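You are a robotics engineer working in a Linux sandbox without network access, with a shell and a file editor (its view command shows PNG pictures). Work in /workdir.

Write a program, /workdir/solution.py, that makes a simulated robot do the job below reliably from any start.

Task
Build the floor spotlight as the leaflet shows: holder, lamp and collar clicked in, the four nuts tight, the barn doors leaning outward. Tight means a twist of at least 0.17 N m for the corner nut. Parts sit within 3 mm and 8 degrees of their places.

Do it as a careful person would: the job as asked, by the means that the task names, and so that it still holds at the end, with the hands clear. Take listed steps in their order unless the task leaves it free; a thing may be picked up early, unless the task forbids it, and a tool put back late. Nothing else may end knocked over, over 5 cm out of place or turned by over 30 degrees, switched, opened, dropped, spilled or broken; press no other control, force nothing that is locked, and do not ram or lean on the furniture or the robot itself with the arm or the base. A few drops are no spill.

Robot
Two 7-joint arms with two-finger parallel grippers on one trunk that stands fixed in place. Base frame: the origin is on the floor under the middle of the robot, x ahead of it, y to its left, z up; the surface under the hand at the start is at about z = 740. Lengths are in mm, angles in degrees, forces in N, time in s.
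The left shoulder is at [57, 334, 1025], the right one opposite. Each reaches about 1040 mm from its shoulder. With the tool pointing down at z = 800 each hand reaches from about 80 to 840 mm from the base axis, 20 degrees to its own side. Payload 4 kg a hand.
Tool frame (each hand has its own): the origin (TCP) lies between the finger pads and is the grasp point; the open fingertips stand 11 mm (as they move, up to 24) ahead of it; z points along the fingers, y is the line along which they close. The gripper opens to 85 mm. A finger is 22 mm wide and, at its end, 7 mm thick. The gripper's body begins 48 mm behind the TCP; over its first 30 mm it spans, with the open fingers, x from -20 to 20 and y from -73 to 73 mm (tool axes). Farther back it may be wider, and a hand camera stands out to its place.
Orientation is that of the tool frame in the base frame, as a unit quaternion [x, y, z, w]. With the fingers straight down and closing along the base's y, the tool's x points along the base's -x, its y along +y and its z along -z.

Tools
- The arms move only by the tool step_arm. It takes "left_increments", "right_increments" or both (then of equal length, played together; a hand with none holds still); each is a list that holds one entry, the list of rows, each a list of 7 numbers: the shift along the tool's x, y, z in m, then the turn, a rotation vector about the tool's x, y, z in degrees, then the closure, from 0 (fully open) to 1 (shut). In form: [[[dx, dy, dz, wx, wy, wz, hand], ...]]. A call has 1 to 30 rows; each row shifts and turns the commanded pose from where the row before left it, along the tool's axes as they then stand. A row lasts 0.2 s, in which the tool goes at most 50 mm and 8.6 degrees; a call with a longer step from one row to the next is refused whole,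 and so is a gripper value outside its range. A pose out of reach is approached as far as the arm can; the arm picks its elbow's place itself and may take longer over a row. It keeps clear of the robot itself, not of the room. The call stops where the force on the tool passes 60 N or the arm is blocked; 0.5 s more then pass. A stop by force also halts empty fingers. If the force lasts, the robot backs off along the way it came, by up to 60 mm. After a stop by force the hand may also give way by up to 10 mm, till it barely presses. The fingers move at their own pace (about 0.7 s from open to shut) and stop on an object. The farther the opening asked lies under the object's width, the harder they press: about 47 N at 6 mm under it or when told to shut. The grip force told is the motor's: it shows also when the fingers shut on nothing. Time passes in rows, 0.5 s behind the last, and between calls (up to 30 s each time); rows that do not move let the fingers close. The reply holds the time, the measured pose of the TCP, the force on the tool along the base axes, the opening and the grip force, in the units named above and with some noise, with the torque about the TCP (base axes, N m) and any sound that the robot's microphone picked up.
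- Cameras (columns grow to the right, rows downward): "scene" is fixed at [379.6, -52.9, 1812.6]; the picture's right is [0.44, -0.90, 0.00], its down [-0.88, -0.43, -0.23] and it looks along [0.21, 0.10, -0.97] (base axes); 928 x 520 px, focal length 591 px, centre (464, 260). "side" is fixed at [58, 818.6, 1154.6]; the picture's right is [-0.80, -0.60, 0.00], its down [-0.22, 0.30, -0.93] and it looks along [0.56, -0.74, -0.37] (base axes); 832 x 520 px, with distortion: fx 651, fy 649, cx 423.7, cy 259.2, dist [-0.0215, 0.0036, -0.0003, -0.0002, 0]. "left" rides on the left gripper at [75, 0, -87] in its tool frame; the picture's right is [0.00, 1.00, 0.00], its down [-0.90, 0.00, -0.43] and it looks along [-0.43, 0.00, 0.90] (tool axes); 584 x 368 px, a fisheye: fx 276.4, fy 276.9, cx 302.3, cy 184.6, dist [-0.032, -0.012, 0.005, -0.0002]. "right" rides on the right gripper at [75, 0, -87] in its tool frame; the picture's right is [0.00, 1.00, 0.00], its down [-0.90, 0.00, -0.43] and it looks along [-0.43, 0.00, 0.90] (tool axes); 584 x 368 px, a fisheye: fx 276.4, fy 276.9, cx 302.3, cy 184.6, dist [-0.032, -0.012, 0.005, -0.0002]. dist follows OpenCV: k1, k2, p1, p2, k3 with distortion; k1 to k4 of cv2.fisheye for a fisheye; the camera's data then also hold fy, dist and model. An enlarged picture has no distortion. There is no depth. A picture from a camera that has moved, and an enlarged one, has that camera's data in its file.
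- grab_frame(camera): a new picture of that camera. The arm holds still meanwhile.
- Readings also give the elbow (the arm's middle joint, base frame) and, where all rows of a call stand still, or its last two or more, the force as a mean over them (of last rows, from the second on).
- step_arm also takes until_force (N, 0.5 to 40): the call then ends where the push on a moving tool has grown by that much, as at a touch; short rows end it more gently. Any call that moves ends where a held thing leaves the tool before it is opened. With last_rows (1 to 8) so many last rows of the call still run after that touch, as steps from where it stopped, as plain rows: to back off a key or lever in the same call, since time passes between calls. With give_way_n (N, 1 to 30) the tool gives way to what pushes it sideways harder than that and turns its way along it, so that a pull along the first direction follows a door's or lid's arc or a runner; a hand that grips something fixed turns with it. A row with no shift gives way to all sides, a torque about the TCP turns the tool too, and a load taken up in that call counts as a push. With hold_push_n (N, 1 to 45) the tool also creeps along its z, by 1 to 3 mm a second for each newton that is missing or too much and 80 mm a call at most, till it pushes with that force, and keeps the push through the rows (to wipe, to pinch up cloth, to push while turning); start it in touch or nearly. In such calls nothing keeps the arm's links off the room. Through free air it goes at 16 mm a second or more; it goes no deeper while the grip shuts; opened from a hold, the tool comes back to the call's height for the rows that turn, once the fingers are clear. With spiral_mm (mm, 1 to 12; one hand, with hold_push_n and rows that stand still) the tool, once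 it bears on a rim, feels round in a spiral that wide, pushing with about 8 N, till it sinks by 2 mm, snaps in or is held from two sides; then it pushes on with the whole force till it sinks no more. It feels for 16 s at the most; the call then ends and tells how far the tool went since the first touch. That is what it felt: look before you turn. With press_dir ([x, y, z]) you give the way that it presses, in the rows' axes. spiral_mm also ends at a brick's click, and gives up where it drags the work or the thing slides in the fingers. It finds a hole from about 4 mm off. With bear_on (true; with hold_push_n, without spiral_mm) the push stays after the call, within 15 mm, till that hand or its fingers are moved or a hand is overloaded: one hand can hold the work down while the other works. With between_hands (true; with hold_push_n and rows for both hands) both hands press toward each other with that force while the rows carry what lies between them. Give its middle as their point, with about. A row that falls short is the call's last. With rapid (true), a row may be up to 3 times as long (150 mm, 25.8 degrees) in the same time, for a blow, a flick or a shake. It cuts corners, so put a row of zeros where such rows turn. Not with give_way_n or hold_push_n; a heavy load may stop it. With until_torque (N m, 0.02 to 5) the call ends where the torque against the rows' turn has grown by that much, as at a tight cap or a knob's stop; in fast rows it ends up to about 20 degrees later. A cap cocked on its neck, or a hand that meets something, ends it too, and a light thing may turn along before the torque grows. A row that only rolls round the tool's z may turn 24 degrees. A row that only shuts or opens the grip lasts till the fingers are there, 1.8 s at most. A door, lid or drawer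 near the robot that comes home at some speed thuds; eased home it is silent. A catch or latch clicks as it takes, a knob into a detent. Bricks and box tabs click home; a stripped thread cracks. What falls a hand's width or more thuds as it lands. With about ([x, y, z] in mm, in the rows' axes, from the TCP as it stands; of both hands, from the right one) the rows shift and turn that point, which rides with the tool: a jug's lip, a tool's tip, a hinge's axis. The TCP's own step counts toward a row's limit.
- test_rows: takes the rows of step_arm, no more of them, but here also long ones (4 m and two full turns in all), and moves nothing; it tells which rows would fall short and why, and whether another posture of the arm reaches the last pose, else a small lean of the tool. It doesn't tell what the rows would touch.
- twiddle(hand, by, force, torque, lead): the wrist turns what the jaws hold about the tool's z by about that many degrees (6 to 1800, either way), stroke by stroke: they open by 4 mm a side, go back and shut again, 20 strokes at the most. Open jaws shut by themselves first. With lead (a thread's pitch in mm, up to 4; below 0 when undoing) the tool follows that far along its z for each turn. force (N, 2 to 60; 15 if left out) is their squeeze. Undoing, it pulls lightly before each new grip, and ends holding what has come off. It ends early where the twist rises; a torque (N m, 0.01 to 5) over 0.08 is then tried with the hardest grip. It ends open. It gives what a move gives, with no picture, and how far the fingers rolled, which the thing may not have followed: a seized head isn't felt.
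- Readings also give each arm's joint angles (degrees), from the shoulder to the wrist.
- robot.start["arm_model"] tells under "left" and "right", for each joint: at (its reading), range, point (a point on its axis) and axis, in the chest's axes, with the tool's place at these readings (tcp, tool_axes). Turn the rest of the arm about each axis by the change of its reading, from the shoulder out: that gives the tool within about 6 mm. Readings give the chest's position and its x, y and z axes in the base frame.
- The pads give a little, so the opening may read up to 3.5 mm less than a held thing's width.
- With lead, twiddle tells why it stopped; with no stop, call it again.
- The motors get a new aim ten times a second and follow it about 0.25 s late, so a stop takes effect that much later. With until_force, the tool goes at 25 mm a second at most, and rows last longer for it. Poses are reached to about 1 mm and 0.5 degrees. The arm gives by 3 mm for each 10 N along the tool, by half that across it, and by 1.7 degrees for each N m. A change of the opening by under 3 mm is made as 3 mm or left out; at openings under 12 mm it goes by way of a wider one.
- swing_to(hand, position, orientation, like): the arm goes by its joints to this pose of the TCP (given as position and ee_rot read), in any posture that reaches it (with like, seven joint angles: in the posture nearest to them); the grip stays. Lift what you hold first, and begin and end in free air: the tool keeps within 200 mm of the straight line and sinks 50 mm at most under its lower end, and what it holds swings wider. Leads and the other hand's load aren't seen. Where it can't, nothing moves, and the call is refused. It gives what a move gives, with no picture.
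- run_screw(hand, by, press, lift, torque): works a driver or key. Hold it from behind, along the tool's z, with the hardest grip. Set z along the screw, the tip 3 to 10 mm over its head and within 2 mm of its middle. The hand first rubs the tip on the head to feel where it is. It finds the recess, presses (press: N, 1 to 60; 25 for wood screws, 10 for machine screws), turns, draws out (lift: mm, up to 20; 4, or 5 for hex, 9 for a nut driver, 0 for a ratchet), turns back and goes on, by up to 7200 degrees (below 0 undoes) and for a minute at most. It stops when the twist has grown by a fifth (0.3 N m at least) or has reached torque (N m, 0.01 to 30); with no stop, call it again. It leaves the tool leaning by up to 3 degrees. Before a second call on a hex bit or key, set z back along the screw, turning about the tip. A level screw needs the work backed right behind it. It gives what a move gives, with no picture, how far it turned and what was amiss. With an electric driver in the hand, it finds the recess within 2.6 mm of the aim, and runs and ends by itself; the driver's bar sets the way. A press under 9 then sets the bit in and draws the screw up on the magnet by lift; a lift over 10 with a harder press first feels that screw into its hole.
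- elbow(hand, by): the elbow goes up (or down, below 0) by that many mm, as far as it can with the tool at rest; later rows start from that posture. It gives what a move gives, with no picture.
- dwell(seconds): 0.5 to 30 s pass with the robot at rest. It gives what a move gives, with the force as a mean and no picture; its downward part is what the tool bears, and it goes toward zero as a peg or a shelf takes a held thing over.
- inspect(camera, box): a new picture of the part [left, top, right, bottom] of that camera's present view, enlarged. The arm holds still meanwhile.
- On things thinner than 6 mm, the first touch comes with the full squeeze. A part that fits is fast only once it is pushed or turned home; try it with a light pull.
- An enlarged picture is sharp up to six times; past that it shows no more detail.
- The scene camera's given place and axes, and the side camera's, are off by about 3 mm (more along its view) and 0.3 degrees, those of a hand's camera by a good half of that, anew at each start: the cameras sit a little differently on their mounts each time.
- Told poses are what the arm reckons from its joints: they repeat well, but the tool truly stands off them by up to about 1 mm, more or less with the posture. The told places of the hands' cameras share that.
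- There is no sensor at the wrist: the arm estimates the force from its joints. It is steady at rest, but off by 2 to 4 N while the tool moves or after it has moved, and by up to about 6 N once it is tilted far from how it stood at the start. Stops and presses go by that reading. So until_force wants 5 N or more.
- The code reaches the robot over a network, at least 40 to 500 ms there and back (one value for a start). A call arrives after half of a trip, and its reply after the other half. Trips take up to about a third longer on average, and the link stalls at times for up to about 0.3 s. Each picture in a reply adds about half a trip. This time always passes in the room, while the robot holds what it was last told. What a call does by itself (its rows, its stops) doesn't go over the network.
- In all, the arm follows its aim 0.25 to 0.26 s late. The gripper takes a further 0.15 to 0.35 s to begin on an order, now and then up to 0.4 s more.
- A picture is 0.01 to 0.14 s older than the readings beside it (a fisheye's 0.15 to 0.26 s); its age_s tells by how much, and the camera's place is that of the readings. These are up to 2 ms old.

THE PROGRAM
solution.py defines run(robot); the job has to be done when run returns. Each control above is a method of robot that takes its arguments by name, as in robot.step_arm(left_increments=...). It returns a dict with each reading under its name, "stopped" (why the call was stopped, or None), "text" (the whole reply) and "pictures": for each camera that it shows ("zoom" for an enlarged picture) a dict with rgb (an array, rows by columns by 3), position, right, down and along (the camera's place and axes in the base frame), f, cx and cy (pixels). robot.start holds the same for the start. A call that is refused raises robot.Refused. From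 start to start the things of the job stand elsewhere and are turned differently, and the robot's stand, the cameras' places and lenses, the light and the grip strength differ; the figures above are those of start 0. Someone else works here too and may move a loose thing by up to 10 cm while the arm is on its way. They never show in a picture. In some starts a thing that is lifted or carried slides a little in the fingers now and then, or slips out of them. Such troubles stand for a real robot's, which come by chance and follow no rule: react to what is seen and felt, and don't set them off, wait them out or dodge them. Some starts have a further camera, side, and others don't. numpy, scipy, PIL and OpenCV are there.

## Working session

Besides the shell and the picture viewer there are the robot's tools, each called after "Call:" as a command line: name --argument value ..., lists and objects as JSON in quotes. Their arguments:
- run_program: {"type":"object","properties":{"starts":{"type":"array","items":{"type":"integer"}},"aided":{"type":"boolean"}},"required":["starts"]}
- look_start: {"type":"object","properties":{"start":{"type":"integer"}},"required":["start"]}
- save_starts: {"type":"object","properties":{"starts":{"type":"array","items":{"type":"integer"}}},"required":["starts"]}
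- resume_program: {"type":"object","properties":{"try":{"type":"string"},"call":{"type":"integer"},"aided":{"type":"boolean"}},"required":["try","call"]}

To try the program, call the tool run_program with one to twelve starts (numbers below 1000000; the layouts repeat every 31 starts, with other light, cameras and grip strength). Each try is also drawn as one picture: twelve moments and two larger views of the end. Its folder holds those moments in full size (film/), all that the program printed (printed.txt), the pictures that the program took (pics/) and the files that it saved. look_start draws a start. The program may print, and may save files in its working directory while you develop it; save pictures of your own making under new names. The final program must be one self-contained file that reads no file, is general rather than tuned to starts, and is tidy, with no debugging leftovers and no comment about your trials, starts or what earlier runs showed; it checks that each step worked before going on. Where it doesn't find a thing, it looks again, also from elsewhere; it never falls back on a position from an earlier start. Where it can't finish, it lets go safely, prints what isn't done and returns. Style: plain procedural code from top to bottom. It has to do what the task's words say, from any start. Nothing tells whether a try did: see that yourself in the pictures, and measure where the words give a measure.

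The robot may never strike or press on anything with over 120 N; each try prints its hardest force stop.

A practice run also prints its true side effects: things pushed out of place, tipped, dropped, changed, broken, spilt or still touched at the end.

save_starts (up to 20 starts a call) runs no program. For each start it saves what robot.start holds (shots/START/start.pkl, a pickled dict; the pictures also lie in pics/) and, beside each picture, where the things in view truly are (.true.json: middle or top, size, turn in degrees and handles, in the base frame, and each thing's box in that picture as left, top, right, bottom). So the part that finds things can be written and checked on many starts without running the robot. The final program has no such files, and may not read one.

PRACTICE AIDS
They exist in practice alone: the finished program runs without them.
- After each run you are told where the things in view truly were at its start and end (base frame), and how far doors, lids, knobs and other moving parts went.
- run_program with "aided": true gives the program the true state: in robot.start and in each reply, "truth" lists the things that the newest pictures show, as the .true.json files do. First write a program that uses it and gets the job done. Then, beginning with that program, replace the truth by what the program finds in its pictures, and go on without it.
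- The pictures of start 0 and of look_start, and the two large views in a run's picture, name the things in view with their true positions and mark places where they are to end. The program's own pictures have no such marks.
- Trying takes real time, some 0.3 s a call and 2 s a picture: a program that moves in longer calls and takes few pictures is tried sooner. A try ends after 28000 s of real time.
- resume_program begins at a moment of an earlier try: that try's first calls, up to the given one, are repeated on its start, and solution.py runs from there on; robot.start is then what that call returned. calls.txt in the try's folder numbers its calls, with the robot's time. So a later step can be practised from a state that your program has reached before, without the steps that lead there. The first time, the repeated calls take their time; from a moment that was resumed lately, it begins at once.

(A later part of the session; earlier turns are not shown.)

```bash
cd /workdir && cat dev/p7_move.py dev/p6_see.py
```

```text
# ---------------------------------------------------------------- moving through free air

class Trouble(Exception):
    """An action did not go as planned."""


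def held_by(hand):
    return state["hold"] if state["hold"] and state["hold"]["hand"] == hand else None


def arm_points(hand):
    """Points on a hand and its forearm."""
    forearm = np.linspace(carry(tool(hand), -WRIST_TO_TCP * Z), reading(hand, "elbow"), 8)
    return np.vstack([carry(tool(hand), hand_points(hand_boxes(0, 85), 4)), *(forearm + 55 * way for way in (X, Y, Z, -X, -Y, -Z))])


def raised(hand, pose, height):
    """The pose lifted to the height, and drawn toward the shoulder as far as the reach demands."""
    inward = unit((state["shoulder"][hand] - pose[:3, 3]) * (1, 1, 0))
    poses = np.array([shift(*(inward * pull + Z * max(0, height - pose[2, 3]))) @ pose for pull in range(0, 200, 15)])
    reached = np.isfinite(strain(hand, poses))
    return poses[reached.argmax()] if reached.any() else None


def aloft(hand, pose):
    """The pose lifted well above all that stands on the table, or as high as the arm can."""
    return next((high for height in (1100, 1050, 1000) if (high := raised(hand, pose, height)) is not None), pose)


def gaps_at(hand, poses, points):
    """The room that the hand, its load and its forearm have at each of the poses."""
    width, hold = float(reading(hand, "grip_width")), held_by(hand)
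    boxes = hand_boxes(width, width)
    if hold:
        load = carry(inv(hold["grip"]["frame"]), SHAPES[hold["thing"]["kind"]]["points"])
        load = np.vstack([load, load * (1, -1, 1)])
        boxes = np.vstack([boxes, np.float32([(load.min(0), load.max(0))])])
    corners, tall = hand_points(boxes, 2), points[points[:, 2] > TABLE + 60]
    for pose in poses:
        yield min(room(pose, boxes, points), carry(pose, corners)[:, 2].min() - TABLE - 25, arm_room(hand, pose, tall))


def hazard(hand, path, points):
    """By how much the hand and its load lack room along the path. They may have less near its ends."""
    path = path[:1] + through(path, 24)
    gaps = np.array(list(gaps_at(hand, path, points)))
    gone = np.cumsum([0] + [46 * rows_between(a, shift(z=0.7 * (a - b)[2, 3]) @ b) for a, b in zip(path, path[1:])])
    wanted = np.minimum(20, np.minimum(gaps[0] - 1 + gone / 5, gaps[-1] - 1 + (gone[-1] - gone) / 5))
    return float((np.clip(wanted - gaps, 0, None) ** 2).sum())


def low_way(hand, start, goal, points):
    """The way that keeps a load close above the table and the things on it, so that it has not far to fall; None if there is none."""
    poses, heights = [start] + arc(hand, start, goal), []
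    for pose in poses:
        column = np.array([placed(pose, (*pose[:2, 3], height)) for height in np.arange(TABLE + 70, 1100, 6)])
        column = column[np.isfinite(strain(hand, column))]
        heights.append(next((high[2, 3] for high, gap in zip(column, gaps_at(hand, column, points)) if gap > 21), np.inf))
    if max(heights) == np.inf:
        return None
    heights = ndimage.maximum_filter1d(ndimage.grey_closing(heights, 3), 3)
    return through([start] + [placed(pose, (*pose[:2, 3], height)) for pose, height in zip(poses, heights)] + [goal], 36)


def ways_between(hand, start, goal, points):
    """Ever higher ways from the start to the goal."""
    if rows_between(start, goal) < 4:
        yield straight(start, goal, 25)
    far, low = norm((goal - start)[:2, 3]) > 50, min(start[2, 3], goal[2, 3]) < TABLE + 215
    if held_by(hand) and far and low and (path := low_way(hand, start, goal, points)):
        yield path
    for height in range(int(min(start[2, 3], goal[2, 3])), 1150, 30):
        for back in (0, 80):
            first, last = (raised(hand, pose @ shift(z=-back), height) for pose in (start, goal))
            if first is not None and last is not None:
                yield straight(start, first, 30) + [first] + arc(hand, first, last) + [last] + straight(last, goal, 30)
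    yield arc(hand, start, goal)


def way_to(hand, goal):
    """The lowest way to the goal that is clear of the things and of the other arm."""
    start, without = state["aim"][hand], [state["hold"]["thing"]] if held_by(hand) else []
    points = np.float32(np.vstack([obstacles(start[:3, 3], without), obstacles(goal[:3, 3], without), arm_points(other_than(hand))]))
    least, best = np.inf, None
    for path in ways_between(hand, start, goal, points):
        lack = hazard(hand, [start] + path, points)
        if lack < least - 4:
            least, best = lack, path
        if least < 4:
            break
    return best


def go_along(hand, path):
    """Follows the path, if the arm can do so from the posture that it has. Tells whether it can."""
    if not can_follow(hand, path):
        return False
    if reason := follow(hand, path)["stopped"]:
        state["astray"] = "left the tool" not in reason
        raise Trouble("the arm was stopped on its way" if state["astray"] else "the part has slipped out")
    return True


def travel(hand, goal):
    """Takes the hand to the goal. Where the arm needs another posture for that, it takes it high above the table."""
    if held_by(hand):
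        state["hold"]["came from"] = tool(hand)[:3, 3]
    if not go_along(hand, way_to(hand, goal)):
        first, last = (aloft(hand, pose) for pose in (state["aim"][hand], goal))
        if not go_along(hand, way_to(hand, first)):
            line(hand, first, 30)
        for joints in np.linspace(joints_for(hand, first), joints_for(hand, last), 2 + state["troubles"] % 3)[1:]:
            swing(hand, pose_for(hand, joints))
        go_along(hand, way_to(hand, goal))
    if rows_between(tool(hand), goal, 15) > 1:
        raise Trouble("the arm does not get there")
    raise_elbow(hand)
    if rows_between(tool(hand), goal, 2) > 1:
        line(hand, goal)
    carry_along()


def carry_along():
    if state["hold"]:
        state["hold"]["thing"]["pose"] = tool(state["hold"]["hand"]) @ inv(state["hold"]["grip"]["frame"])


def park(hand):
    """Takes the arm out of the scene camera's view and out of the other arm's way, its shoulder, elbow and wrist bent as the plans take them."""
    pose = shift(197, 706 * SIDE[hand], 960) @ turn_z(180 + 70 * SIDE[hand]) @ DOWN
    if rows_between(tool(hand), pose) > 1:
        travel(hand, pose)
        if reading(hand, "joint angles")[[1, 5]].min() < 0:
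            swing(hand, pose)
        call("elbow", hand=hand, by=200)
        state["aim"][hand] = tool(hand)


def viewpoint(hand, pose, back=100):
    """A pose from which the hand sees what it is to grip at the given one."""
    for distance in range(back, 20, -15):
        view = raised(hand, pose @ shift(z=-distance), TABLE + 95)
        if view is not None:
            return view
    return pose @ shift(z=-30)


def vantage(point, distance):
    """What it costs to see the point from above, the best hand for that, and three poses, not in one line, from which to look."""
    points, best = obstacles(point), (np.inf, None, None)
    for hand in HANDS:
        outward = shift(*point) @ turn_z(heading(point - state["shoulder"][hand]))
        for lean in range(-10, 61, 10):
            for third, extra in ((min(lean + 24, 65), max(0, lean - 41) / 10), (lean - 22, 0.5), (lean + 10, 2)):
                for spin, nearness in ((180, 1), (135, 1), (225, 1), (180, 0.7), (180, 1.4)):
                    poses = np.array([outward @ turn_y(-pitch) @ turn_x(roll) @ turn_z(spin) @ DOWN @ shift(z=-distance / nearness)
                                      for pitch, roll in ((lean, -14), (third, 0), (lean, 14))])
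                    cost = strain(hand, poses).max() + extra + abs(lean - 10) / 20 + abs(spin - 180) / 200 + 5 * abs(nearness - 1)
                    if cost < best[0] and all(room(pose, hand_boxes(0, 85), points) > 20 and arm_room(hand, pose, points) > 10
                                              and over_table(pose, {"width": 85}) > 15 for pose in poses):
                        best = cost, hand, poses
    return best


def witness_poses(hand, thing, drop):
    """Two poses from which the free hand sees the part in the other hand from different sides, leaving that room to go down by drop."""
    centre, blockers, arm = centre_of(thing), blockers_of(thing), arm_points(other_than(hand))
    points = np.float32(np.vstack([obstacles(centre, [thing]), arm, arm - Z * drop / 2, arm - Z * drop]))
    marks = carry(thing["pose"], SHAPES[thing["kind"]]["skin"][:24])
    poses = np.array([shift(*centre) @ turn_z(yaw) @ turn_y(-lean) @ turn_z(spin) @ DOWN @ shift(z=-distance) for yaw in range(0, 360, 15)
                      for lean in (50, 65, 80) for spin in (180, 135, 225) for distance in (170, 240)])
    views = []
    for pose, cost in zip(poses, strain(hand, poses)):
        if cost < 1 and room(pose, hand_boxes(0, 85) * np.float32((1.15, 1.15, 1)), points) > 24 and arm_room(hand, pose, points) > 40:
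            eye = (pose @ state["lenses"][hand]["mount"])[:3, 3]
            unseen = np.any([hidden(carry(inv(other), eye), carry(inv(other), marks), shape) for shape, other in blockers], 0).mean()
            cost += 4 * unseen + 8 * max(0, 0.45 - facing(thing, eye)) + norm(eye - centre) / 250 + SIDE[hand] * pose[1, 2] / 2
            views.append((cost, unit(eye - centre), pose))
    if not views:
        return []
    costs, rays, poses = map(np.array, zip(*views))
    joints = joints_for(hand, poses)
    pairs = costs[:, None] + costs + 1 / (norm(np.cross(rays[:, None], rays)) + 0.02) + norm(joints[:, None] - joints) / 120
    return [poses[index] for index in sorted(np.unravel_index(pairs.argmin(), pairs.shape), key=lambda index: -costs[index])]


def press(hand, poses, force, **options):
    """Plays the poses while the hand presses straight down with that force."""
    return follow(hand, poses, hold_push_n=float(force), press_dir=(-tool(hand)[2, :3]).tolist(), **options)


def relieve(hand):
    """Raises the hand till it no longer presses down."""
    for _ in range(4):
        if reading(hand, "ft_force")[2] > 4:
            line(hand, shift(z=0.6 * reading(hand, "ft_force")[2]) @ state["aim"][hand])


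# ---------------------------------------------------------------- looking from nearby

def look(hand, point, half):
    """An enlarged picture, from the hand's camera, of what lies within half (mm) of the point."""
    lens = state["lenses"][hand]
    ray = carry(inv(tool(hand) @ lens["mount"]), point)
    reach = min(lens["f"] * half / norm(ray), 150)
    middle = np.array([lens["cx"], lens["cy"]]) + lens["f"] * np.radians(angle_between(ray, Z)) * unit(ray[:2])
    middle = np.clip(middle, reach + 1, np.subtract(lens["rgb"].shape[1::-1], reach + 1))
    call("dwell", seconds=0.5)
    reply = call("inspect", camera=hand, box=np.r_[middle - reach, middle + reach].tolist())
    return as_picture(reply["pictures"]["zoom"], state["correction"][hand])


def in_view(hand, point):
    return angle_between(carry(inv(tool(hand) @ state["lenses"][hand]["mount"]), point), Z) < 25


def pads_at(width):
    tip = tip_of(width)
    side = [(11, tip - 37.5), (11, tip - 4.65), (9.65, tip - 1.35), (6.35, tip)]
    outline = side + [(-x, z) for x, z in side[::-1]]
    pad = prism(outline, width / 2, width / 2 + 1.55) + prism(outline, width / 2 + 1.55, width / 2 + 6.62)
    return shape_of(round_about(moved(turn_x(90), pad), 2), 1)


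def calibrate(hand):
    """Learns from the finger pads how the hand's camera sits on its mount. Returns how well they showed."""
    scores = []
    for width, play in ((85, 3), (45, 0.5)):
        width = set_grip(hand, width)
        picture = look(hand, tool(hand)[:3, 3], 25 + 0.4 * width)
        pads, score = max((fit(pads_at(width), tool(hand) @ shift(x, y), [picture], (play, play, play, 0.1, 0.1, 0.1),
                               widths=(play / 2, 0.7, 0.4, 0.25), prior=tool(hand))
                           for x, y in ((0, 0), (play, 0), (-play, 0), (0, play), (0, -play))), key=lambda item: item[1])
        state["correction"][hand] = state["correction"][hand] @ inv(picture["pose"]) @ tool(hand) @ inv(pads) @ picture["pose"]
        scores.append(score)
    return min(scores)


def hand_solid(hand):
    width = float(reading(hand, "grip_width"))
    faces = [face for corners in hand_boxes(width, width)[:4] for face in box(*corners.T.ravel())]
    return shape_of(round_about(faces, 2), 50), tool(hand)


def blockers_of(thing):
    """What may hide the thing: the hands and the things about it."""
    hands = [hand_solid(hand) for hand in HANDS if norm(tool(hand)[:3, 3] - centre_of(thing)) < 300]
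    return hands + solids(centre_of(thing), radius_of(SHAPES[thing["kind"]]) + 40, [thing])


def likely_poses(shape, pose, picture, blockers, axes, reach, swivel):
    """The poses that best suit the picture's edges, the shape being shifted along the first two axes and turned about the third."""
    chosen = visible_edges(shape, pose, picture, blockers, 260)
    if len(chosen) < 10:
        return []
    pivot, step = carry(pose, middle_of(shape)), max(1.2, reach / 14)
    scale = min(1.0, 2 * norm(pivot - picture["pose"][:3, 3]) / picture["f"] / step)
    image = cv2.resize(picture["image"], None, fx=scale, fy=scale, interpolation=cv2.INTER_AREA)
    stack = stacked(edge_layers(image), image[:0, :, 0], 3).reshape(8, *image.shape[:2])
    steps = np.arange(-int(reach / step), int(reach / step) + 1) * step
    shifts, found = np.array([(a, b) for a in steps for b in steps]) @ axes[:, :2].T, []
    for angle in np.linspace(-swivel, swivel, 2 * int(np.radians(swivel) * radius_of(shape) / step + 0.7) + 1) if swivel else (0,):
        turned = nudged(pose, pivot, np.r_[0, 0, 0, axes[:, 2] * angle])
        points = carry(turned, shape["points"][chosen])
        along = project(picture, points + shape["tangents"][chosen] @ turned[:3, :3].T) - project(picture, points)
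        layers = np.round(np.arctan2(along[:, 0], -along[:, 1]) * 8 / np.pi).astype(int) % 8
        pixels = np.clip((project(picture, points + shifts[:, None]) + 0.5) * scale, 0, np.subtract(image.shape[1::-1], 1)).astype(int)
        scores = stack[layers, pixels[..., 1], pixels[..., 0]].mean(1)
        found += [(scores[index], shift(*shifts[index]) @ turned) for index in np.argsort(-scores)[:12]]
    kept = []
    for _, candidate in sorted(found, key=lambda item: -item[0]):
        if len(kept) < 3 and all(rows_between(candidate, other, 2.5 * step) > 1 for other in kept):
            kept.append(candidate)
    return kept


def facing(thing, eye):
    """How squarely the eye sees the face of a flat part: 0 from its edge, 1 from the front. 1 for other parts."""
    return abs(unit(centre_of(thing) - eye) @ thing["pose"][:3, :3] @ FLAT[thing["kind"]]) if thing["kind"] in FLAT else 1.0


def locate(thing, pictures, reach, play, axes=np.eye(3), swivel=6):
    """The pose at which the pictures show a thing that is thought to be within reach (mm), and the share of its edges found.
    A flat part seen from its edge is not shifted in its plane."""
    shape, blockers, pose = SHAPES[thing["kind"]], blockers_of(thing), thing["pose"]
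    picture = max(pictures, key=lambda picture: facing(thing, picture["pose"][:3, 3]))
    if facing(thing, picture["pose"][:3, 3]) < 0.22:
        normal = FLAT[thing["kind"]]
        fits = [fit(shape, pose @ shift(*normal * off), pictures, (0.02, 0.02, 2, 0.5, 0.5, 0.02), blockers,
                    axes=pose[:3, :3] @ np.c_[X, np.cross(normal, X), normal]) for off in np.arange(-4.5, 5, 1.5) if abs(off) <= reach]
    else:
        swivel = 0 if KINDS[thing["kind"]]["round"] and abs(pose[:3, 2] @ axes[:, 2]) > 0.95 else swivel
        starts = [pose] + (likely_poses(shape, pose, picture, blockers, axes, reach, swivel) if reach else [])
        widths = (1.8,) * (len(pictures) > 1) + (max(1, reach / 14), 0.6, 0.3)
        fits = [fit(shape, start, pictures, play, blockers, widths, axes, pose if reach < 10 else None) for start in starts]
    return max(fits, key=lambda item: item[1] - 0.04 * norm(item[0][:3, 3] - pose[:3, 3]) / max(reach, 1))


def move(thing, pose):
    """Sets a thing to the pose. What is built on the chassis goes along with it."""
    change = pose @ inv(thing["pose"])
    for other in state["things"]:
        if other is thing or "seat" in other and thing is state["chassis"]:
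            other["pose"] = change @ other["pose"]


def lettering(picture, pose):
    """Above 0 if the picture shows letters on the front of a chassis at that pose, below 0 if it shows none."""
    rows = carry(pose, [[(x, -y, 8.2) for x in range(-24, 25)] for y in (59.5, 61, 62.5)])
    pixels, seen = project(picture, rows), np.ones(rows.shape[:2], bool)
    for shape, other in solids(pose[:3, 3], 100):
        seen &= ~hidden(carry(inv(other), picture["pose"][:3, 3]), carry(inv(other), rows.reshape(-1, 3)), shape).reshape(seen.shape)
    seen &= (np.abs(pixels / picture["image"].shape[1::-1] - 0.5) < 0.5).all(2)
    steps = np.abs(np.diff(np.log(sample(picture["image"], pixels).mean(2) + 10)))[seen[:, 1:] & seen[:, :-1]]
    return np.median(steps) - 0.03 if len(steps) > 60 else 0.0


def scene_part(corner):
    """An enlarged picture of a third of the scene camera's view each way, from that corner (0 to 1) on."""
    size, corner = np.array(state["lenses"]["scene"]["rgb"].shape[1::-1]), np.clip(corner, 0, 0.66)
    part = np.r_[corner * size, np.minimum(corner + 0.34, 1) * size]
    return as_picture(call("inspect", camera="scene", box=part.tolist())["pictures"]["zoom"])
```

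```bash
cd /workdir && cat dev/p9_seat.py
```

```text
# ---------------------------------------------------------------- seating a part

def rise_for(step):
    """How far above its seat a part is clear of all that is built."""
    return max(step["entry"] + (20 if step["kind"] == "nut" else 14), 151 - step["seat"][2, 3])


def ways_to_seat(step, grips, without, hands=HANDS):
    poses = shift(z=step["proud"]) @ seat_of(step) @ likes(step["kind"])
    return ways_to_hold(step["kind"], poses, grips, without, rise_for(step) - step["proud"], hands)


def over_seat(step, height):
    """The pose of the hand that holds its part so high above the seat."""
    return shift(z=height) @ seat_of(step) @ step["like"] @ state["hold"]["grip"]["frame"]


def call_witness(drop):
    """Brings the free hand near the one that holds a part. Returns that hand with each pose from which it is to look."""
    hand = other_than(state["hold"]["hand"])
    poses = witness_poses(hand, state["hold"]["thing"], drop)
    if poses:
        set_grip(hand, 85)
        travel(hand, poses[0])
        refine_assembly(hand)
    return [(hand, pose) for pose in poses]


def bearings(step, thing, hand, witnesses):
    """Pictures of the part with its host, from the witnesses and from the hand, and whether any shows the host.
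    The first corrects the host's pose; the others are brought to agree with it on where the host is."""
    host, pictures, shown = of_kind(step["host"])[0], [], False
    mouth = carry(seat_of(step), Z * (step["entry"] + SHAPES[step["kind"]]["points"][:, 2].min()))
    for eye, pose in witnesses + [(hand, tool(hand))] * (not witnesses or in_view(hand, mouth)):
        if rows_between(tool(eye), pose) > 0.3:
            travel(eye, pose)
        picture = look(eye, (centre_of(thing) + mouth) / 2, max(65, radius_of(SHAPES[step["kind"]]) + 32))
        seen, score = locate(host, [picture], 3, (1.5, 1.5, 1.5 if pictures else 0.5, 0.1, 0.1, 0.2 if pictures else 1.5), swivel=0)
        if enough(score) and pictures:
            pictures.append({**picture, "pose": host["pose"] @ inv(seen) @ picture["pose"]})
        elif enough(score):
            move(host, seen)
        pictures, shown = pictures or [picture], shown or enough(score)
    return pictures, shown


def sight_in_hand(pictures):
    """The pose and score of the part in the hand. Several pictures also show one that has swung round between the pads,
    or was taken for its twin."""
    hand, thing = state["hold"]["hand"], state["hold"]["thing"]
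    if len(pictures) == 1:
        return locate(thing, pictures, 2, (0.3, 0.5, 0.25, 0.4, 0.4, 1), slide_axes(hand), 0)
    pads, held, sights = tool(hand) @ shift(z=18), thing["pose"], []
    for swung in (0, 30, -30, 60, -60):
        for twin in () if any(score > 0.6 for _, score in sights) else twins(thing["kind"]):
            thing["pose"] = pads @ turn_y(swung) @ inv(pads) @ held @ twin
            pose, score = locate(thing, pictures, 9, (2, 2, 2, 2, 2, 4), slide_axes(hand), 20)
            sights.append((pose, score - (0.08 if swung else 0)))
    thing["pose"] = held
    return max(sights, key=lambda sight: sight[1])


def line_up(step):
    """Brings the part in the hand close over its seat and measures it against its host. Returns the witnesses,
    which are called if the hand's own camera does not see both, or if the seat has been missed before."""
    hold = state["hold"]
    hand, thing, rise, pictures, witnesses = hold["hand"], hold["thing"], rise_for(step), [], []
    hover = over_seat(step, rise)
    aside = raised(hand, shift(*unit(hover[:3, 0] * (1, 1, 0)) * -65) @ hover, 0) if step["kind"] in ("mount", "collar") else None
    travel(hand, hover if aside is None else aside)
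    check_hold()
    seen = step["kind"] not in FLAT and sees_assembly(hand)
    if seen:
        line(hand, over_seat(step, rise))
        line(hand, over_seat(step, min(rise, step["entry"] + 20)), 5, until_force=10)
        carry_along()
        pictures, seen = bearings(step, thing, hand, [])
    if step.get("missed") or not seen:
        witnesses = call_witness(rise)
        pictures = bearings(step, thing, hand, witnesses)[0]
    pose, score = sight_in_hand(pictures)
    swung = enough(score) and norm(turn_vector(pose @ inv(thing["pose"]))) > 15
    if enough(score):
        hold["grip"] = {**hold["grip"], "frame": inv(pose) @ tool(hand)}
    if swung or not gripped(hand, hold["grip"]) \
            or not ways_to_hold(step["kind"], [shift(z=step["proud"]) @ seat_of(step) @ step["like"]], [hold["grip"]], [thing], 0, [hand]):
        line(hand, shift(z=max(0, hover[2, 3] - tool(hand)[2, 3])) @ state["aim"][hand], 10)
        carry_along()
        raise Trouble("the %s sits badly in the hand" % step["kind"])
    return witnesses


def feel_in(step, tries):
    """Lowers the part in the hand till it bears on something, and tries a little to one side each time that this is the rim.
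    Returns how far it stays above its place."""
    hand, goal, depth = state["hold"]["hand"], over_seat(step, step["proud"]), step["entry"] - step["proud"]
    line(hand, shift(z=max(tool(hand)[2, 3] - goal[2, 3], depth + 8)) @ goal)
    line(hand, shift(z=depth + 6) @ goal, 3, until_force=8)
    rim = goal[2, 3] + depth - 1.6
    for count in range(0 if tool(hand)[2, 3] > rim + 10 else tries):
        aim = shift(*carry(turn_z(137.5 * count), X * 0.45 * np.sqrt(count))) @ goal
        above, inside, below = (shift(z=height) @ aim for height in (depth + 3, depth - 7, -11))
        line(hand, above)
        follow(hand, straight(state["aim"][hand], inside, 1.3) + straight(inside, below, max(1.5, depth / 20)), until_force=6)
        if step["snug"] and state["clicks"] < step["clicks"]:
            rim = max(rim, tool(hand)[2, 3] - 1.8)
            press(hand, [state["aim"][hand]] * 8, 22, spiral_mm=2.5)
            relieve(hand)
        if tool(hand)[2, 3] < rim or state["clicks"] >= step["clicks"] > 0 or not gripped(hand, state["hold"]["grip"]):
            break
    for _ in range(3):
        height = tool(hand)[2, 3]
        if goal[2, 3] + 1.3 < height < rim and gripped(hand, state["hold"]["grip"]):
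            line(hand, shift(z=goal[2, 3] - height - 13) @ state["aim"][hand], max(1.5, depth / 25), until_force=9)
        if tool(hand)[2, 3] > height - 0.3:
            break
    carry_along()
    return tool(hand)[2, 3] - goal[2, 3]


def put_home(step, way):
    """Puts the part in the hand into its seat and lets go."""
    hold = state["hold"]
    hand, step["like"] = hold["hand"], inv(shift(z=step["proud"]) @ seat_of(step)) @ way["pose"]
    witnesses = line_up(step)
    short = feel_in(step, 14 if (witnesses or step.get("missed")) and not step["snug"] else 3)
    if gripped(hand, hold["grip"]) and short > max(2.4, (step["entry"] - step["proud"]) / 2):
        line(hand, shift(z=max(rise_for(step) - step["proud"] - short, 5)) @ state["aim"][hand], 8)
        step["missed"] = step.get("missed", 0) + 1
        if step["missed"] % 3 == 0:
            park(other_than(hand))
            put_aside()
        raise Trouble("the %s will not go in" % step["kind"])
    state["hold"] = None
    open_and_leave(hand, hold["grip"])
    check_seat(step, hold["thing"], hand, witnesses[-1:], -step["proud"] - 2.5 < short < 2)


def check_seat(step, thing, hand, witnesses, felt_home):
    """Looks whether the part lies in its seat. If so, it is from now on one with the chassis."""
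    pictures, let_go = bearings(step, thing, hand, witnesses)[0], thing["pose"]
    seat, foot = seat_of(step) @ step["like"], Z * (SHAPES[step["kind"]]["points"][:, 2].min() + step["entry"] / 2)
    sagged = [shift(z=step["proud"]) @ seat @ shift(*foot) @ turn_x(-tilt) @ shift(*-foot) for tilt in {0, step["sag"] / 2, step["sag"]}]
    sights = []
    for thing["pose"] in sagged + [let_go]:
        sights.append(locate(thing, pictures, 0, (1, 1, 1.5, 1.5, 1.5, 1.5)))
    pose, score = max(sights, key=lambda sight: sight[1])
    off = carry(pose, foot) - carry(seat, foot)
    slack = 3.7 if felt_home else 2.4
    looks_home = norm(off[:2]) < 1.25 * slack and -slack < off[2] < step["proud"] + slack and angle_between(pose[:3, 2], seat[:3, 2]) < 3.5 + step["sag"]
    if not (looks_home and enough(score + (0.1 if felt_home else -0.15)) or state["clicks"] >= step["clicks"] > 0):
        step["missed"] = step.get("missed", 0) + 1
        pose, score = max((pose, score), locate(thing, pictures, 15, (3, 3, 3, 6, 6, 6), slide_axes(hand), 35), key=lambda sight: sight[1])
        if not enough(score - 0.1):
            lose(thing)
        thing.update(pose=pose, views=[], unsure=False)
        raise Trouble("the %s is not in its seat" % step["kind"])
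    thing.update(pose=pose if step["kind"] == "leaf" else seat, seat=step["seat"] @ step["like"])
    step["part"] = thing


def centre_on(hand, part, height):
    """Corrects the place of a seated part that stands so high above its seat."""
    refine_assembly(hand)
    seat = part["pose"]
    part["pose"] = shift(z=height) @ seat
    picture = look(hand, centre_of(part), radius_of(SHAPES[part["kind"]]) + 20)
    pose, score = locate(part, [picture], 2, (1, 1, 0.4, 0.2, 0.2, 1), swivel=0)
    part["pose"] = shift(*(pose - seat)[:2, 3]) @ seat if enough(score) else seat


def click_in(step):
    """Pushes the seated part straight down with the fingertips, ever harder, till it clicks."""
    part, (top, width) = step["part"], step["push"]
    grips = [{"frame": shift(z=top + step["proud"]) @ turn_z(45) @ DOWN @ turn_y(lean) @ shift(z=-tip_of(width)),
              "width": width, "cost": abs(lean) / 3} for lean in (0, 3, -3, 6, -6, 10, -10)]
    ways = ways_to_hold(step["kind"], part["pose"] @ likes(step["kind"]), grips, [part], 20)
    if not ways:
        raise Trouble("the %s cannot be pushed" % step["kind"])
    way = min(ways, key=lambda way: way["cost"] + way["grip"]["cost"] + norm(centre_of(part) - state["shoulder"][way["hand"]]) / 25)
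    hand, frame = way["hand"], inv(part["pose"]) @ way["pose"] @ way["grip"]["frame"]
    park(other_than(hand))
    set_grip(hand, width)
    travel(hand, shift(z=20) @ part["pose"] @ frame)
    centre_on(hand, part, step["proud"])
    goal = part["pose"] @ frame
    for above in (12, 7, 4):
        line(hand, shift(z=above) @ goal)
    line(hand, shift(z=-8) @ goal, 3, until_force=6)
    lean = np.zeros(3)
    for force in np.repeat((12, 18, 24, 30, 35, 40, 45), 2):
        drift = (goal - tool(hand))[:3, 3] * (1, 1, 0)
        lean += drift
        if press(hand, between(state["aim"][hand], shift(*drift) @ state["aim"][hand], 6), force)["stopped"]:
            lean[:] = 0
            break
        if state["clicks"] >= step["clicks"]:
            break
    line(hand, shift(*(Z * 0.75 * reading(hand, "ft_force")[2] - lean)) @ state["aim"][hand], 6)
    relieve(hand)
    line(hand, shift(z=25) @ state["aim"][hand], 10)
    if state["clicks"] < step["clicks"]:
        step["pushed"] = step.get("pushed", 0) + 1
        if step["pushed"] % 3 == 0 and not step["done"]:
            del step["part"], part["seat"]
        raise Trouble("the %s has not clicked" % step["kind"])


def stroke_for(nut):
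    """The hand that can best turn the nut clockwise by rolling its wrist, and its poses on the way, relative to the nut.
    It leans only as far as its reach demands."""
    points, boxes, best = obstacles(centre_of(nut), [nut]), hand_boxes(22.4, 29), (np.inf,)
    for hand in HANDS:
        outward = centre_of(nut) - state["shoulder"][hand]
        for lean in range(16):
            pivot = shift(*carry(nut["pose"], Z * (10.2 + lean / 25))) @ turn_z(heading(outward)) @ turn_y(-lean)
            tools = np.array([pivot @ turn_z(-yaw) @ DOWN @ shift(z=3.8 - lean / 25 - tip_of(22.4)) for yaw in range(0, 360, 8)])
            strains = strain(hand, shift(z=8) @ tools) + (np.abs(joints_for(hand, tools)[:, 5]) > 135)
            runs = ndimage.label([cost < 1.2 and room(pose, boxes, points) > 0.5 for pose, cost in zip(tools, strains)] * 2)[0]
            run = np.flatnonzero(runs == np.bincount(runs, minlength=2)[1:].argmax() + 1)[:37] % len(tools)
            cost = 30 / max(len(run), 1) + lean / 5 + strains.min() + norm(outward) / 1000
            if len(run) > 9 and cost < best[0]:
                best = cost, hand, inv(nut["pose"]) @ tools[run]
    if best[0] == np.inf:
        raise Trouble("the nut cannot be turned")
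    return best[1:]


def holds_twist(hand, poses):
    """Rolls the hand through the poses with open fingers, then with the hardest grip. Tells whether the nut adds the twist asked for."""
    idle = [follow(hand, [pose])[hand + "_torque"][2] for pose in poses[1:]]
    follow(hand, poses[::-2])
    set_grip(hand, 0)
    twists = sorted(follow(hand, [pose])[hand + "_torque"][2] for pose in poses[1:])
    return np.mean(twists[len(twists) // 2:]) - np.mean(idle) > TIGHT + 0.02


def tighten(step):
    """Screws the nut down, stroke by stroke, till it lies on the mount and is tight. The long strokes are made
    with a light grip, which slips before the chassis turns."""
    nut, tight = step["part"], False
    hand, frames = stroke_for(nut)
    park(other_than(hand))
    set_grip(hand, 29)
    travel(hand, nut["pose"] @ frames[0] @ shift(z=-30))
    height = max(0, step["proud"] - step.setdefault("turns", 0))
    centre_on(hand, nut, height)
    goal, most = shift(z=height) @ nut["pose"] @ frames[0], max(step["turns"] + 2, step["proud"] + 3)
    line(hand, goal @ shift(z=-16))
    line(hand, goal, 4, until_force=8)
    if rows_between(tool(hand), goal, 4) > 1:
        line(hand, goal @ shift(z=-25), 12)
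        raise Trouble("the fingers do not get round the nut")
    while step["turns"] < most:
        poses = list(shift(z=max(0, step["proud"] - step["turns"] - 0.7)) @ nut["pose"] @ frames)
        stroke = poses[::3]
        if step["turns"] > step["proud"]:
            tight, stroke = holds_twist(hand, poses[:9]), poses[9::3]
            if tight:
                break
        set_grip(hand, 19.5)
        if follow(hand, stroke)["stopped"] or not gripped(hand, {"width": 22.4}):
            break
        step["turns"] += (len(poses[::3]) - 1) * 24 / 360
        set_grip(hand, 29)
        follow(hand, poses[::3][::-1])
        raise_elbow(hand)
    open_and_leave(hand, {"width": 21}, 25)
    refine_assembly(hand)
    pose, score = locate(nut, [look(hand, centre_of(nut), 30)], 0, (0.5, 0.5, 3, 0.5, 0.5, 1))
    if not tight or not enough(score) or pose[2, 3] > nut["pose"][2, 3] + 3:
        raise Trouble("the nut is not tight")


# ---------------------------------------------------------------- the job

def plan_for(step):
    """The best part for the step, and the way to get it to its seat."""
    kind, hold, best = step["kind"], state["hold"], ({"cost": np.inf}, None)
    direct = ways_to_seat(step, [hold["grip"]], [hold["thing"]], [hold["hand"]]) if hold else []
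    if direct:
        return {"cost": 0, "last": direct[0]}, hold["thing"]
    for thing in [hold["thing"]] if hold else loose(kind):
        if hold:
            firsts = [{"hand": hold["hand"], "grip": hold["grip"], "cost": 0, "index": -1}]
        else:
            firsts = ways_to_hold(kind, thing["pose"] @ likes(kind), grips_of(kind), [thing], lift_for(thing))
        plan = route(thing, firsts, ways_to_seat(step, grips_of(kind), [thing]))
        awkward = price(plan["first"]) if "first" in plan else np.inf
        awkward += len(state["failed"]) - len(state["slid"]) - (0 if kind in ("leaf", "filter") else 5)
        worth = min(2 * awkward - 7, (6 if "first" in plan else 12) + 3 * state["troubles"])
        if not hold and awkward > 5 and (slide := slide_for(thing))["cost"] < worth:
            plan = {**slide, "cost": slide["cost"] + 20}
        plan["cost"] -= 3 * bool(thing.get("views")) + 30 * aboard(thing)
        if plan["cost"] < best[0]["cost"]:
            best = plan, thing
    return best


def fetch(step):
    """Does the next action that brings a part nearer to the step's seat."""
    if not state["hold"]:
        if state["look at"]:
            return study(state["look at"].pop(0), 150)
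        if not loose(step["kind"]):
            return seek(step["kind"])
        for thing in loose(step["kind"]):
            if thing.get("unsure"):
                return make_sure(thing)
    state["refuted"] = []
    plan, thing = plan_for(step)
    if thing is None:
        if state["hold"]:
            put_aside()
        for thing in loose(step["kind"]):
            thing["unsure"] = True
        vary_grips(step["kind"])
        raise Trouble("there is no way to take a %s to its seat" % step["kind"])
    if not state["hold"]:
        way, views = plan["first"], thing.setdefault("views", [])
        hand, goal = way["hand"], way["pose"] @ way["grip"]["frame"]
        park(other_than(hand))
        if len(views) < 3 and not any(hand == other and norm(turn_vector(inv(view) @ goal)) < 35 for other, view in views):
            set_grip(hand, 70)
            travel(hand, viewpoint(hand, goal))
            refine(hand, thing)
            views.append((hand, goal))
        elif "slide" in plan:
            slide_clear(thing, plan)
        else:
            pick_up(thing, way)
    elif "last" in plan:
        park(other_than(state["hold"]["hand"]))
        put_home(step, plan["last"])
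    elif "down" in plan:
        set_down(plan["down"])
    else:
        pass_over(plan)


def recover():
    """Eases the hands after trouble, and notes a part that has slipped out of them."""
    call("dwell", seconds=2)
    for hand in HANDS:
        relieve(hand)
    hold = state["hold"]
    if hold and not gripped(hold["hand"], hold["grip"]):
        carry_along()
        hold["grip"] = {**hold["grip"], "width": set_grip(hold["hand"], 0)}
        if hold["grip"]["width"] > 0.9:
            put_aside()
        else:
            back = hold["came from"] - tool(hold["hand"])[:3, 3]
            move(hold["thing"], shift(*unit(back) * min(norm(back), 70)) @ hold["thing"]["pose"])
        state["hold"] = None
        lose(hold["thing"])


def advance(step):
    """Does the next action that the step calls for. A part that has sprung out of its catch is clicked in again first.
    What the mount hid on the table is looked at once it is gone."""
    sprung = [other for other in state["steps"] if other["done"] and state["clicks"] < other["clicks"]]
    if state["astray"]:
        regain_assembly()
    elif sprung and not step["push"] and not state["hold"]:
        click_in(sprung[-1])
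    elif "part" not in step:
        fetch(step)
    elif state["clicks"] < step["clicks"]:
        click_in(step)
    else:
        if step["kind"] == "nut":
            tighten(step)
        step["done"] = True
        if step["kind"] == "mount" and not of_kind("rest"):
            state["look at"] = [np.append(pose[:2, 3], TABLE) for kind, pose in state["haunts"] if kind == "mount"][:1]


def begin(robot):
    pictures = robot.start["pictures"]
    state.update(robot=robot, readings=dict(robot.start), things=[], refuted=[], haunts=[], grips={}, hold=None, clicks=0, troubles=0,
                 astray=False, correction=dict.fromkeys(HANDS, np.eye(4)), closure=dict.fromkeys(HANDS, 0.0))
    state["look at"] = []
    state["steps"] = [{**step, "clicks": sum(bool(other["push"]) for other in STEPS[:index + 1]) * bool(step["push"]), "done": False}
                      for index, step in enumerate(STEPS)]
    state["shoulder"] = {hand: np.array(robot.start["chest position"]) + (60, 330 * SIDE[hand], 0) for hand in HANDS}
    state["aim"] = {hand: tool(hand) for hand in HANDS}
    state["lenses"] = {"scene": pictures["scene"], **{hand: {**pictures[hand], "mount": inv(tool(hand)) @ camera_pose(pictures[hand])} for hand in HANDS}}
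    for hand in HANDS:
        calibrate(hand)
    find_chassis()


def work_at(step):
    """Acts till the step is done or has gone wrong too often."""
    state.update(troubles=0, failed=[], slid=[])
    troubled = False
    for _ in range(100):
        try:
            if troubled:
                recover()
            troubled = False
            advance(step)
        except (Trouble, state["robot"].Refused) as trouble:
            print("%s: %s" % (step["kind"], trouble))
            state["troubles"], troubled = state["troubles"] + 1, True
        if step["done"] or state["troubles"] > 12:
            return


def build():
    """Takes the steps in their order, and goes no further than one that cannot be done."""
    for step in state["steps"]:
        if not step["done"]:
            work_at(step)
        if not step["done"]:
            return


def run(robot):
    try:
        begin(robot)
        build()
        if state["hold"]:
            put_aside()
        for hand in HANDS:
            park(hand)
    except (Trouble, robot.Refused) as trouble:
        print(trouble)
    left = [step["kind"] for step in state["steps"] if not step["done"]]
    print("Not done: " + ", ".join(left) if left else "The spotlight is built.")
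```

```bash
cd /workdir && cat dev/p8_job.py
```

```text
# ---------------------------------------------------------------- knowing where things are

def loose(kind):
    return [thing for thing in of_kind(kind) if "seat" not in thing]


def bottom_of(thing):
    return carry(thing["pose"], SHAPES[thing["kind"]]["points"])[:, 2].min()


def forget(thing):
    state["haunts"].append((thing["kind"], thing["pose"]))
    state["things"] = [other for other in state["things"] if other is not thing]


def decks():
    """The middles of the chassis' top and of its floor."""
    return [carry(chassis["pose"], Z * height) for chassis in of_kind("chassis") for height in (POST_TOP + 18, FLOOR)]


def lose(thing):
    """Notes that the thing has to be sought: where it was and, if that is near the chassis, on what is built."""
    forget(thing)
    below, (top, floor) = np.append(centre_of(thing)[:2], TABLE), decks()
    distance = norm((below - top)[:2])
    state["look at"] = [top, floor, below] if distance < 75 else [below, floor, top] if distance < 250 else [below]
    raise Trouble("the %s is not where it was" % thing["kind"])


def survey():
    """Seeks what is missing in the scene camera's pictures."""
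    for hand in HANDS:
        park(hand)
    pictures, known = [scene_part((x, y)) for y in (0, 0.33, 0.66) for x in (0, 0.33, 0.66)], len(state["things"])
    read_table(pictures, plan_view(pictures, (-50, -750), (1100, 1150), 1.5))
    for thing in state["things"][known:]:
        thing.update(survey=state["readings"]["time"], unsure=known > 0 or thing.get("unsure") or thing["kind"] in ("leaf", "lamp", "mount"))
    return pictures


def study(point, half):
    """Seeks what is missing within half (mm) of the point and at its level, with a hand's camera and from three sides.
    What shows small or at the rim of the pictures stays doubtful."""
    cost, hand, poses = vantage(point + 10 * Z, max(1.8 * half, 180))
    if cost == np.inf:
        return
    park(other_than(hand))
    set_grip(hand, 85)
    pictures, views, known = [], [], len(state["things"])
    for pose in poses:
        travel(hand, pose)
        pictures.append(look(hand, point + 10 * Z, half))
        views.append(plan_view(pictures[-1:], point[:2] - half, point[:2] + half, 1.0, point[2]))
        views[-1]["image"][silhouette(*hand_solid(hand), views[-1])] = 0
    read_close_up(pictures, views)
    for thing in state["things"][known:]:
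        margin = half - radius_of(SHAPES[thing["kind"]])
        thing["unsure"] = margin > 60 or norm((centre_of(thing) - point)[:2]) > margin
    if not missing():
        state["look at"] = []


def make_sure(thing):
    """Finds a doubtful thing anew from nearby, or notes that it is none."""
    count, place, bottom = len(of_kind(thing["kind"])), centre_of(thing), bottom_of(thing)
    place[2] = bottom if bottom > TABLE + 5 and norm((place - decks()[0])[:2]) < 110 else TABLE
    forget(thing)
    study(place, radius_of(SHAPES[thing["kind"]]) + 55)
    if len(of_kind(thing["kind"])) < count:
        state["refuted"].append((thing["kind"], thing["pose"][:3, 3]))
        lose(thing)


def seek(kind):
    """Looks for a loose part of that kind: from above, then from nearby all over the table and on the chassis.
    Returns the pictures from above."""
    pictures = survey()
    low, high = state["table"].min(0), state["table"].max(0)
    places = [np.array([x, y, TABLE]) for y in np.arange(high[1] - 130, low[1], -200) for x in np.arange(low[0] + 130, high[0], 200)]
    for place in places + decks():
        if not loose(kind) and inland([place])[0] > -30:
            study(place, 150)
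    if not loose(kind):
        state["refuted"], state["troubles"] = [], state["troubles"] + 3
        raise Trouble("no %s is to be seen" % kind)
    return pictures


def find_chassis():
    """Finds the chassis, and its front by the label."""
    pictures = seek("chassis")
    chassis = state["chassis"] = of_kind("chassis")[0]
    pose = max(chassis["pose"] @ likes("chassis"), key=lambda pose: sum(lettering(picture, pose) for picture in pictures))
    chassis.update(pose=pose, seat=np.eye(4))
    state["things"].append({"kind": "studs", "pose": pose, "seat": np.eye(4)})


def enough(score):
    """Whether so many of a thing's edges show that it is there. Less will do each time a step has gone wrong."""
    return score > 0.38 * 0.9 ** min(state["troubles"], 6)


def settle(thing, pose):
    """Sets a thing to its pose as seen from nearby. The scene camera's error, thus known, is taken off what it saw with it."""
    survey_time, error = thing.pop("survey", None), pose[:3, 3] - thing["pose"][:3, 3]
    for other in state["things"]:
        if other.get("survey", -1) == survey_time and angle_between(pose[2, :3], thing["pose"][2, :3]) < 1:
            move(other, shift(*error[:2]) @ other["pose"])
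    thing["pose"] = laid_flat(thing["kind"], pose)


def play_of(thing):
    """How far off a thing's pose may be: little in height and tilt if it lies flat or stands upright."""
    flat = min(angle_between(thing["pose"][2, :3], lie[2, :3]) for lie in (*KINDS[thing["kind"]]["lies"], np.eye(4))) < 3
    if not KINDS[thing["kind"]]["loose"]:
        return 2, 2, 0.1, 0.1, 0.1, 3
    return (2, 2, 1, 0.3, 0.3, 3) if flat and thing["kind"] != "mount" else (2, 2, 2, 3, 3, 3)


def refine(hand, thing):
    """Looks at a thing and its neighbours from where the hand is, and corrects their poses."""
    half = radius_of(SHAPES[thing["kind"]]) + 45
    picture = look(hand, centre_of(thing), half)
    pose, score = locate(thing, [picture], 14, play_of(thing))
    if not enough(score):
        lose(thing)
    settle(thing, pose)
    for other in state["things"]:
        if "survey" in other and "seat" not in other and other["kind"] != "leaflet" \
                and norm(centre_of(other) - centre_of(thing)) < half + radius_of(SHAPES[other["kind"]]) / 2:
            pose, score = locate(other, [picture], 6, play_of(other), swivel=2)
            if score > 0.45:
                other["pose"] = pose
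                del other["survey"]


def place_assembly(marker, pose):
    """Moves all that is built so that this part of it has the pose."""
    move(state["chassis"], pose @ inv(marker["pose"]) @ state["chassis"]["pose"])


def assembly_in(picture, marker, reach):
    """Tells whether the picture shows that part of what is built, and corrects the pose of the whole by it."""
    before, play = marker["pose"], (2, 2, 0.7, 0.15, 0.15, 2)
    pose, score = locate(marker, [picture], 14, play, swivel=3)
    if score < 0.5 or reach > 30:
        for farther in likely_poses(SHAPES[marker["kind"]], before, picture, blockers_of(marker), np.eye(3), reach, min(0.6 * reach, 44)):
            place_assembly(marker, farther)
            farther, better = locate(marker, [picture], 10, play, swivel=reach / 20)
            pose, score = (farther, better) if better > score + 0.08 else (pose, score)
    place_assembly(marker, pose if enough(score) else before)
    state["chassis"].pop("survey", None)
    return enough(score)


def sees_assembly(hand):
    """Looks at what is built from where the hand is: at the mount, once that hides the chassis."""
    picture, mounts = look(hand, carry(state["chassis"]["pose"], Z * 90), 105), [mount for mount in of_kind("mount") if "seat" in mount]
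    return any(assembly_in(picture, marker, 30) for marker in mounts + [state["chassis"]])


def refine_assembly(hand):
    if not sees_assembly(hand):
        state["astray"] = True
        raise Trouble("the chassis is not where it was")


def regain_assembly():
    """Takes the hands up and away, and looks from above where the chassis now stands."""
    for hand in HANDS:
        line(hand, aloft(hand, state["aim"][hand]), 15)
        park(hand)
    scene, state["astray"] = as_picture(state["lenses"]["scene"]), False
    if not assembly_in(scene_part(project(scene, decks()[1]) / scene["image"].shape[1::-1] - 0.17), state["chassis"], 110):
        raise Trouble("the chassis is not to be seen from above")


def seat_of(step):
    host = of_kind(step["host"])[0]
    return host["pose"] @ inv(host["seat"]) @ step["seat"]


# ---------------------------------------------------------------- taking and passing on

def slide_axes(hand):
    """The ways in which a part can slide in the fingers, and the axis about which it can turn there."""
    return tool(hand)[:3, (2, 0, 1)]


def gripped(hand, grip):
    return max(0.9, grip["width"] - 5) < reading(hand, "grip_width") < grip["width"] + 3


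def check_hold():
    """Makes sure that the part is still in the hand, and measures how it sits there."""
    hold = state["hold"]
    hand, thing, grip = hold["hand"], hold["thing"], hold["grip"]
    carry_along()
    if not gripped(hand, grip):
        raise Trouble("the %s has slipped" % thing["kind"])
    if facing(thing, (tool(hand) @ state["lenses"][hand]["mount"])[:3, 3]) < 0.25:
        return
    picture, firm = look(hand, centre_of(thing), radius_of(SHAPES[thing["kind"]]) + 12), grip["cost"] < 1.5
    play = (1, 1, 0.25, 0.7, 0.7, 3) if firm else (1.5, 1.5, 1, 4, 2, 4)
    sights = [locate(thing, [picture], 5, play, slide_axes(hand), 9)]
    for twist in () if sights[0][1] > (0.55 if firm else 0.65) else (0,) if firm else (0, 10, -10):
        thing["pose"] = tool(hand) @ turn_z(twist) @ inv(grip["frame"])
        pose, score = locate(thing, [picture], 15, np.maximum(play, (2, 2, 0, 0, 0, 5)), slide_axes(hand), 35)
        sights.append((pose, score - (0.15 if firm else 0.05)))
    thing["pose"], score = max(sights, key=lambda sight: sight[1])
    hold["grip"] = {**grip, "frame": inv(thing["pose"]) @ tool(hand)}
    if not enough(score + 0.03):
        put_aside()
        raise Trouble("the %s sits badly in the hand" % thing["kind"])


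def close_on(hand, thing, grip):
    """Goes in from a little way off and grips the thing. For a shallow grip the fingertips ride on the table."""
    goal = thing["pose"] @ grip["frame"]
    if over_table(goal, grip) < 1.2:
        goal = shift(z=-0.6 - over_table(goal, grip)) @ goal
    line(hand, goal, 5, until_force=8)
    if norm(tool(hand)[:3, 3] - goal[:3, 3]) < 3:
        set_grip(hand, 0)
        if gripped(hand, grip):
            frame = inv(thing["pose"]) @ tool(hand)
            frame = frame @ shift(y=carry(inv(frame), grip["frame"][:3, 3])[1])
            return {"hand": hand, "thing": thing, "grip": {**grip, "frame": frame}, "origin": thing["pose"], "came from": goal[:3, 3]}
    open_and_leave(hand, grip)
    thing.update(views=[], unsure=True)
    state["failed"].append(grip["frame"])
    raise Trouble("the %s could not be gripped" % thing["kind"])


def open_and_leave(hand, grip, back=35):
    set_grip(hand, opening_for(min(grip["width"], reading(hand, "grip_width") + 1)))
    line(hand, state["aim"][hand] @ shift(z=-back), 12)


def lift_for(thing):
    """How far a part has to rise to be free of what holds it."""
    return max(40, TABLE + 140 - bottom_of(thing)) if aboard(thing) else 40


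def pick_up(thing, way):
    hand, grip, thing["pose"] = way["hand"], way["grip"], way["pose"]
    set_grip(hand, opening_for(grip["width"]))
    travel(hand, thing["pose"] @ grip["frame"] @ shift(z=-30))
    picture = look(hand, centre_of(thing), radius_of(SHAPES[thing["kind"]]) + 15)
    pose, score = locate(thing, [picture], 3, (0.7, 0.7, 0.4, 0.4, 0.4, 1), swivel=0)
    if not enough(score + 0.05):
        lose(thing)
    thing["pose"], lift = laid_flat(thing["kind"], pose), lift_for(thing)
    state["haunts"].append((thing["kind"], thing["pose"]))
    line(hand, thing["pose"] @ grip["frame"] @ shift(z=-24))
    state["hold"] = close_on(hand, thing, grip)
    line(hand, shift(z=lift) @ state["aim"][hand], 10)
    check_hold()


def slide_clear(thing, plan):
    """Presses the fingertips on the thing and draws it along the table. It then has to be found anew."""
    hand, grip = plan["first"]["hand"], plan["first"]["grip"]
    start = thing["pose"] @ grip["frame"]
    state["slid"].append(plan["slide"])
    set_grip(hand, grip["width"])
    travel(hand, shift(z=8) @ start @ shift(z=-25))
    line(hand, shift(z=8) @ start, 5, until_force=8)
    line(hand, shift(z=-16) @ state["aim"][hand], 4, until_force=5)
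    thing.update(views=[], unsure=True)
    if tool(hand)[2, 3] < start[2, 3] + 4:
        here = state["aim"][hand]
        press(hand, [here] * 6 + straight(here, shift(*plan["slide"]) @ here, max(3, norm(plan["slide"]) / 19)), 9, until_force=18)
        thing["pose"] = shift(*(tool(hand) - start)[:2, 3]) @ thing["pose"]
    line(hand, shift(z=8) @ state["aim"][hand])
    line(hand, state["aim"][hand] @ shift(z=-35), 12)
    if len(state["slid"]) % 3 == 2:
        vary_grips(thing["kind"])


def pass_over(plan):
    hold, grip = state["hold"], plan["taken"]
    giver, taker, thing = hold["hand"], other_than(hold["hand"]), hold["thing"]
    travel(giver, plan["meeting"] @ hold["grip"]["frame"])
    check_hold()
    set_grip(taker, 60)
    travel(taker, thing["pose"] @ grip["frame"] @ shift(z=-80))
    picture = look(taker, centre_of(thing), radius_of(SHAPES[thing["kind"]]) + 15)
    thing["pose"] = locate(thing, [picture], 5, (1.5, 1.5, 1.5, 1, 1, 3), slide_axes(giver))[0]
    set_grip(taker, opening_for(grip["width"]))
    line(taker, thing["pose"] @ grip["frame"] @ shift(z=-28), 20)
    state["hold"] = {**close_on(taker, thing, grip), "origin": hold["origin"]}
    thing["handover"] = thing.get("handover", 0) + 1
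    open_and_leave(giver, hold["grip"], 80)
    park(giver)
    check_hold()


def lower_and_let_go(goal):
    """Lowers the part in the hand till it bears on something, and leaves it there."""
    hold = state["hold"]
    line(hold["hand"], goal, 5, until_force=6)
    carry_along()
    hold["thing"].update(views=[], unsure=hold["thing"]["kind"] in ("leaf", "lamp"))
    state["hold"] = None
    open_and_leave(hold["hand"], hold["grip"])


def set_down(way):
    hold = state["hold"]
    hand, thing = hold["hand"], hold["thing"]
    travel(hand, shift(z=40) @ way["pose"] @ hold["grip"]["frame"])
    lower_and_let_go(shift(z=-2 * SHY) @ way["pose"] @ hold["grip"]["frame"])
    thing.update(pose=resting(thing["kind"], way["pose"]), relay=thing.get("relay", 0) + 1)


def put_aside():
    """Sets the part in the hand down: where on the table it was taken from, else on a free place."""
    hold = state["hold"]
    thing, kind = hold["thing"], hold["thing"]["kind"]
    spots = [spot for spot, _ in free_spots(kind, [thing])[:200:5]]
    options = [[shift(*spot) @ resting(kind, turn_z(yaw) @ placed(lie, (0, 0, 0))) for lie in lies for yaw in range(0, 360, 30)]
               for lies in (KINDS[kind]["lies"], [thing["pose"]]) for spot in spots]
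    for poses in options if aboard({**thing, "pose": hold["origin"]}) else [[hold["origin"]]] + options:
        for way in ways_to_hold(kind, shift(z=SHY) @ poses, [hold["grip"]], [thing], 40, [hold["hand"]]):
            set_down(way)
            thing["unsure"] = True
            return
    lower_and_let_go(shift(z=TABLE - tool(hold["hand"])[2, 3]) @ state["aim"][hold["hand"]])
```

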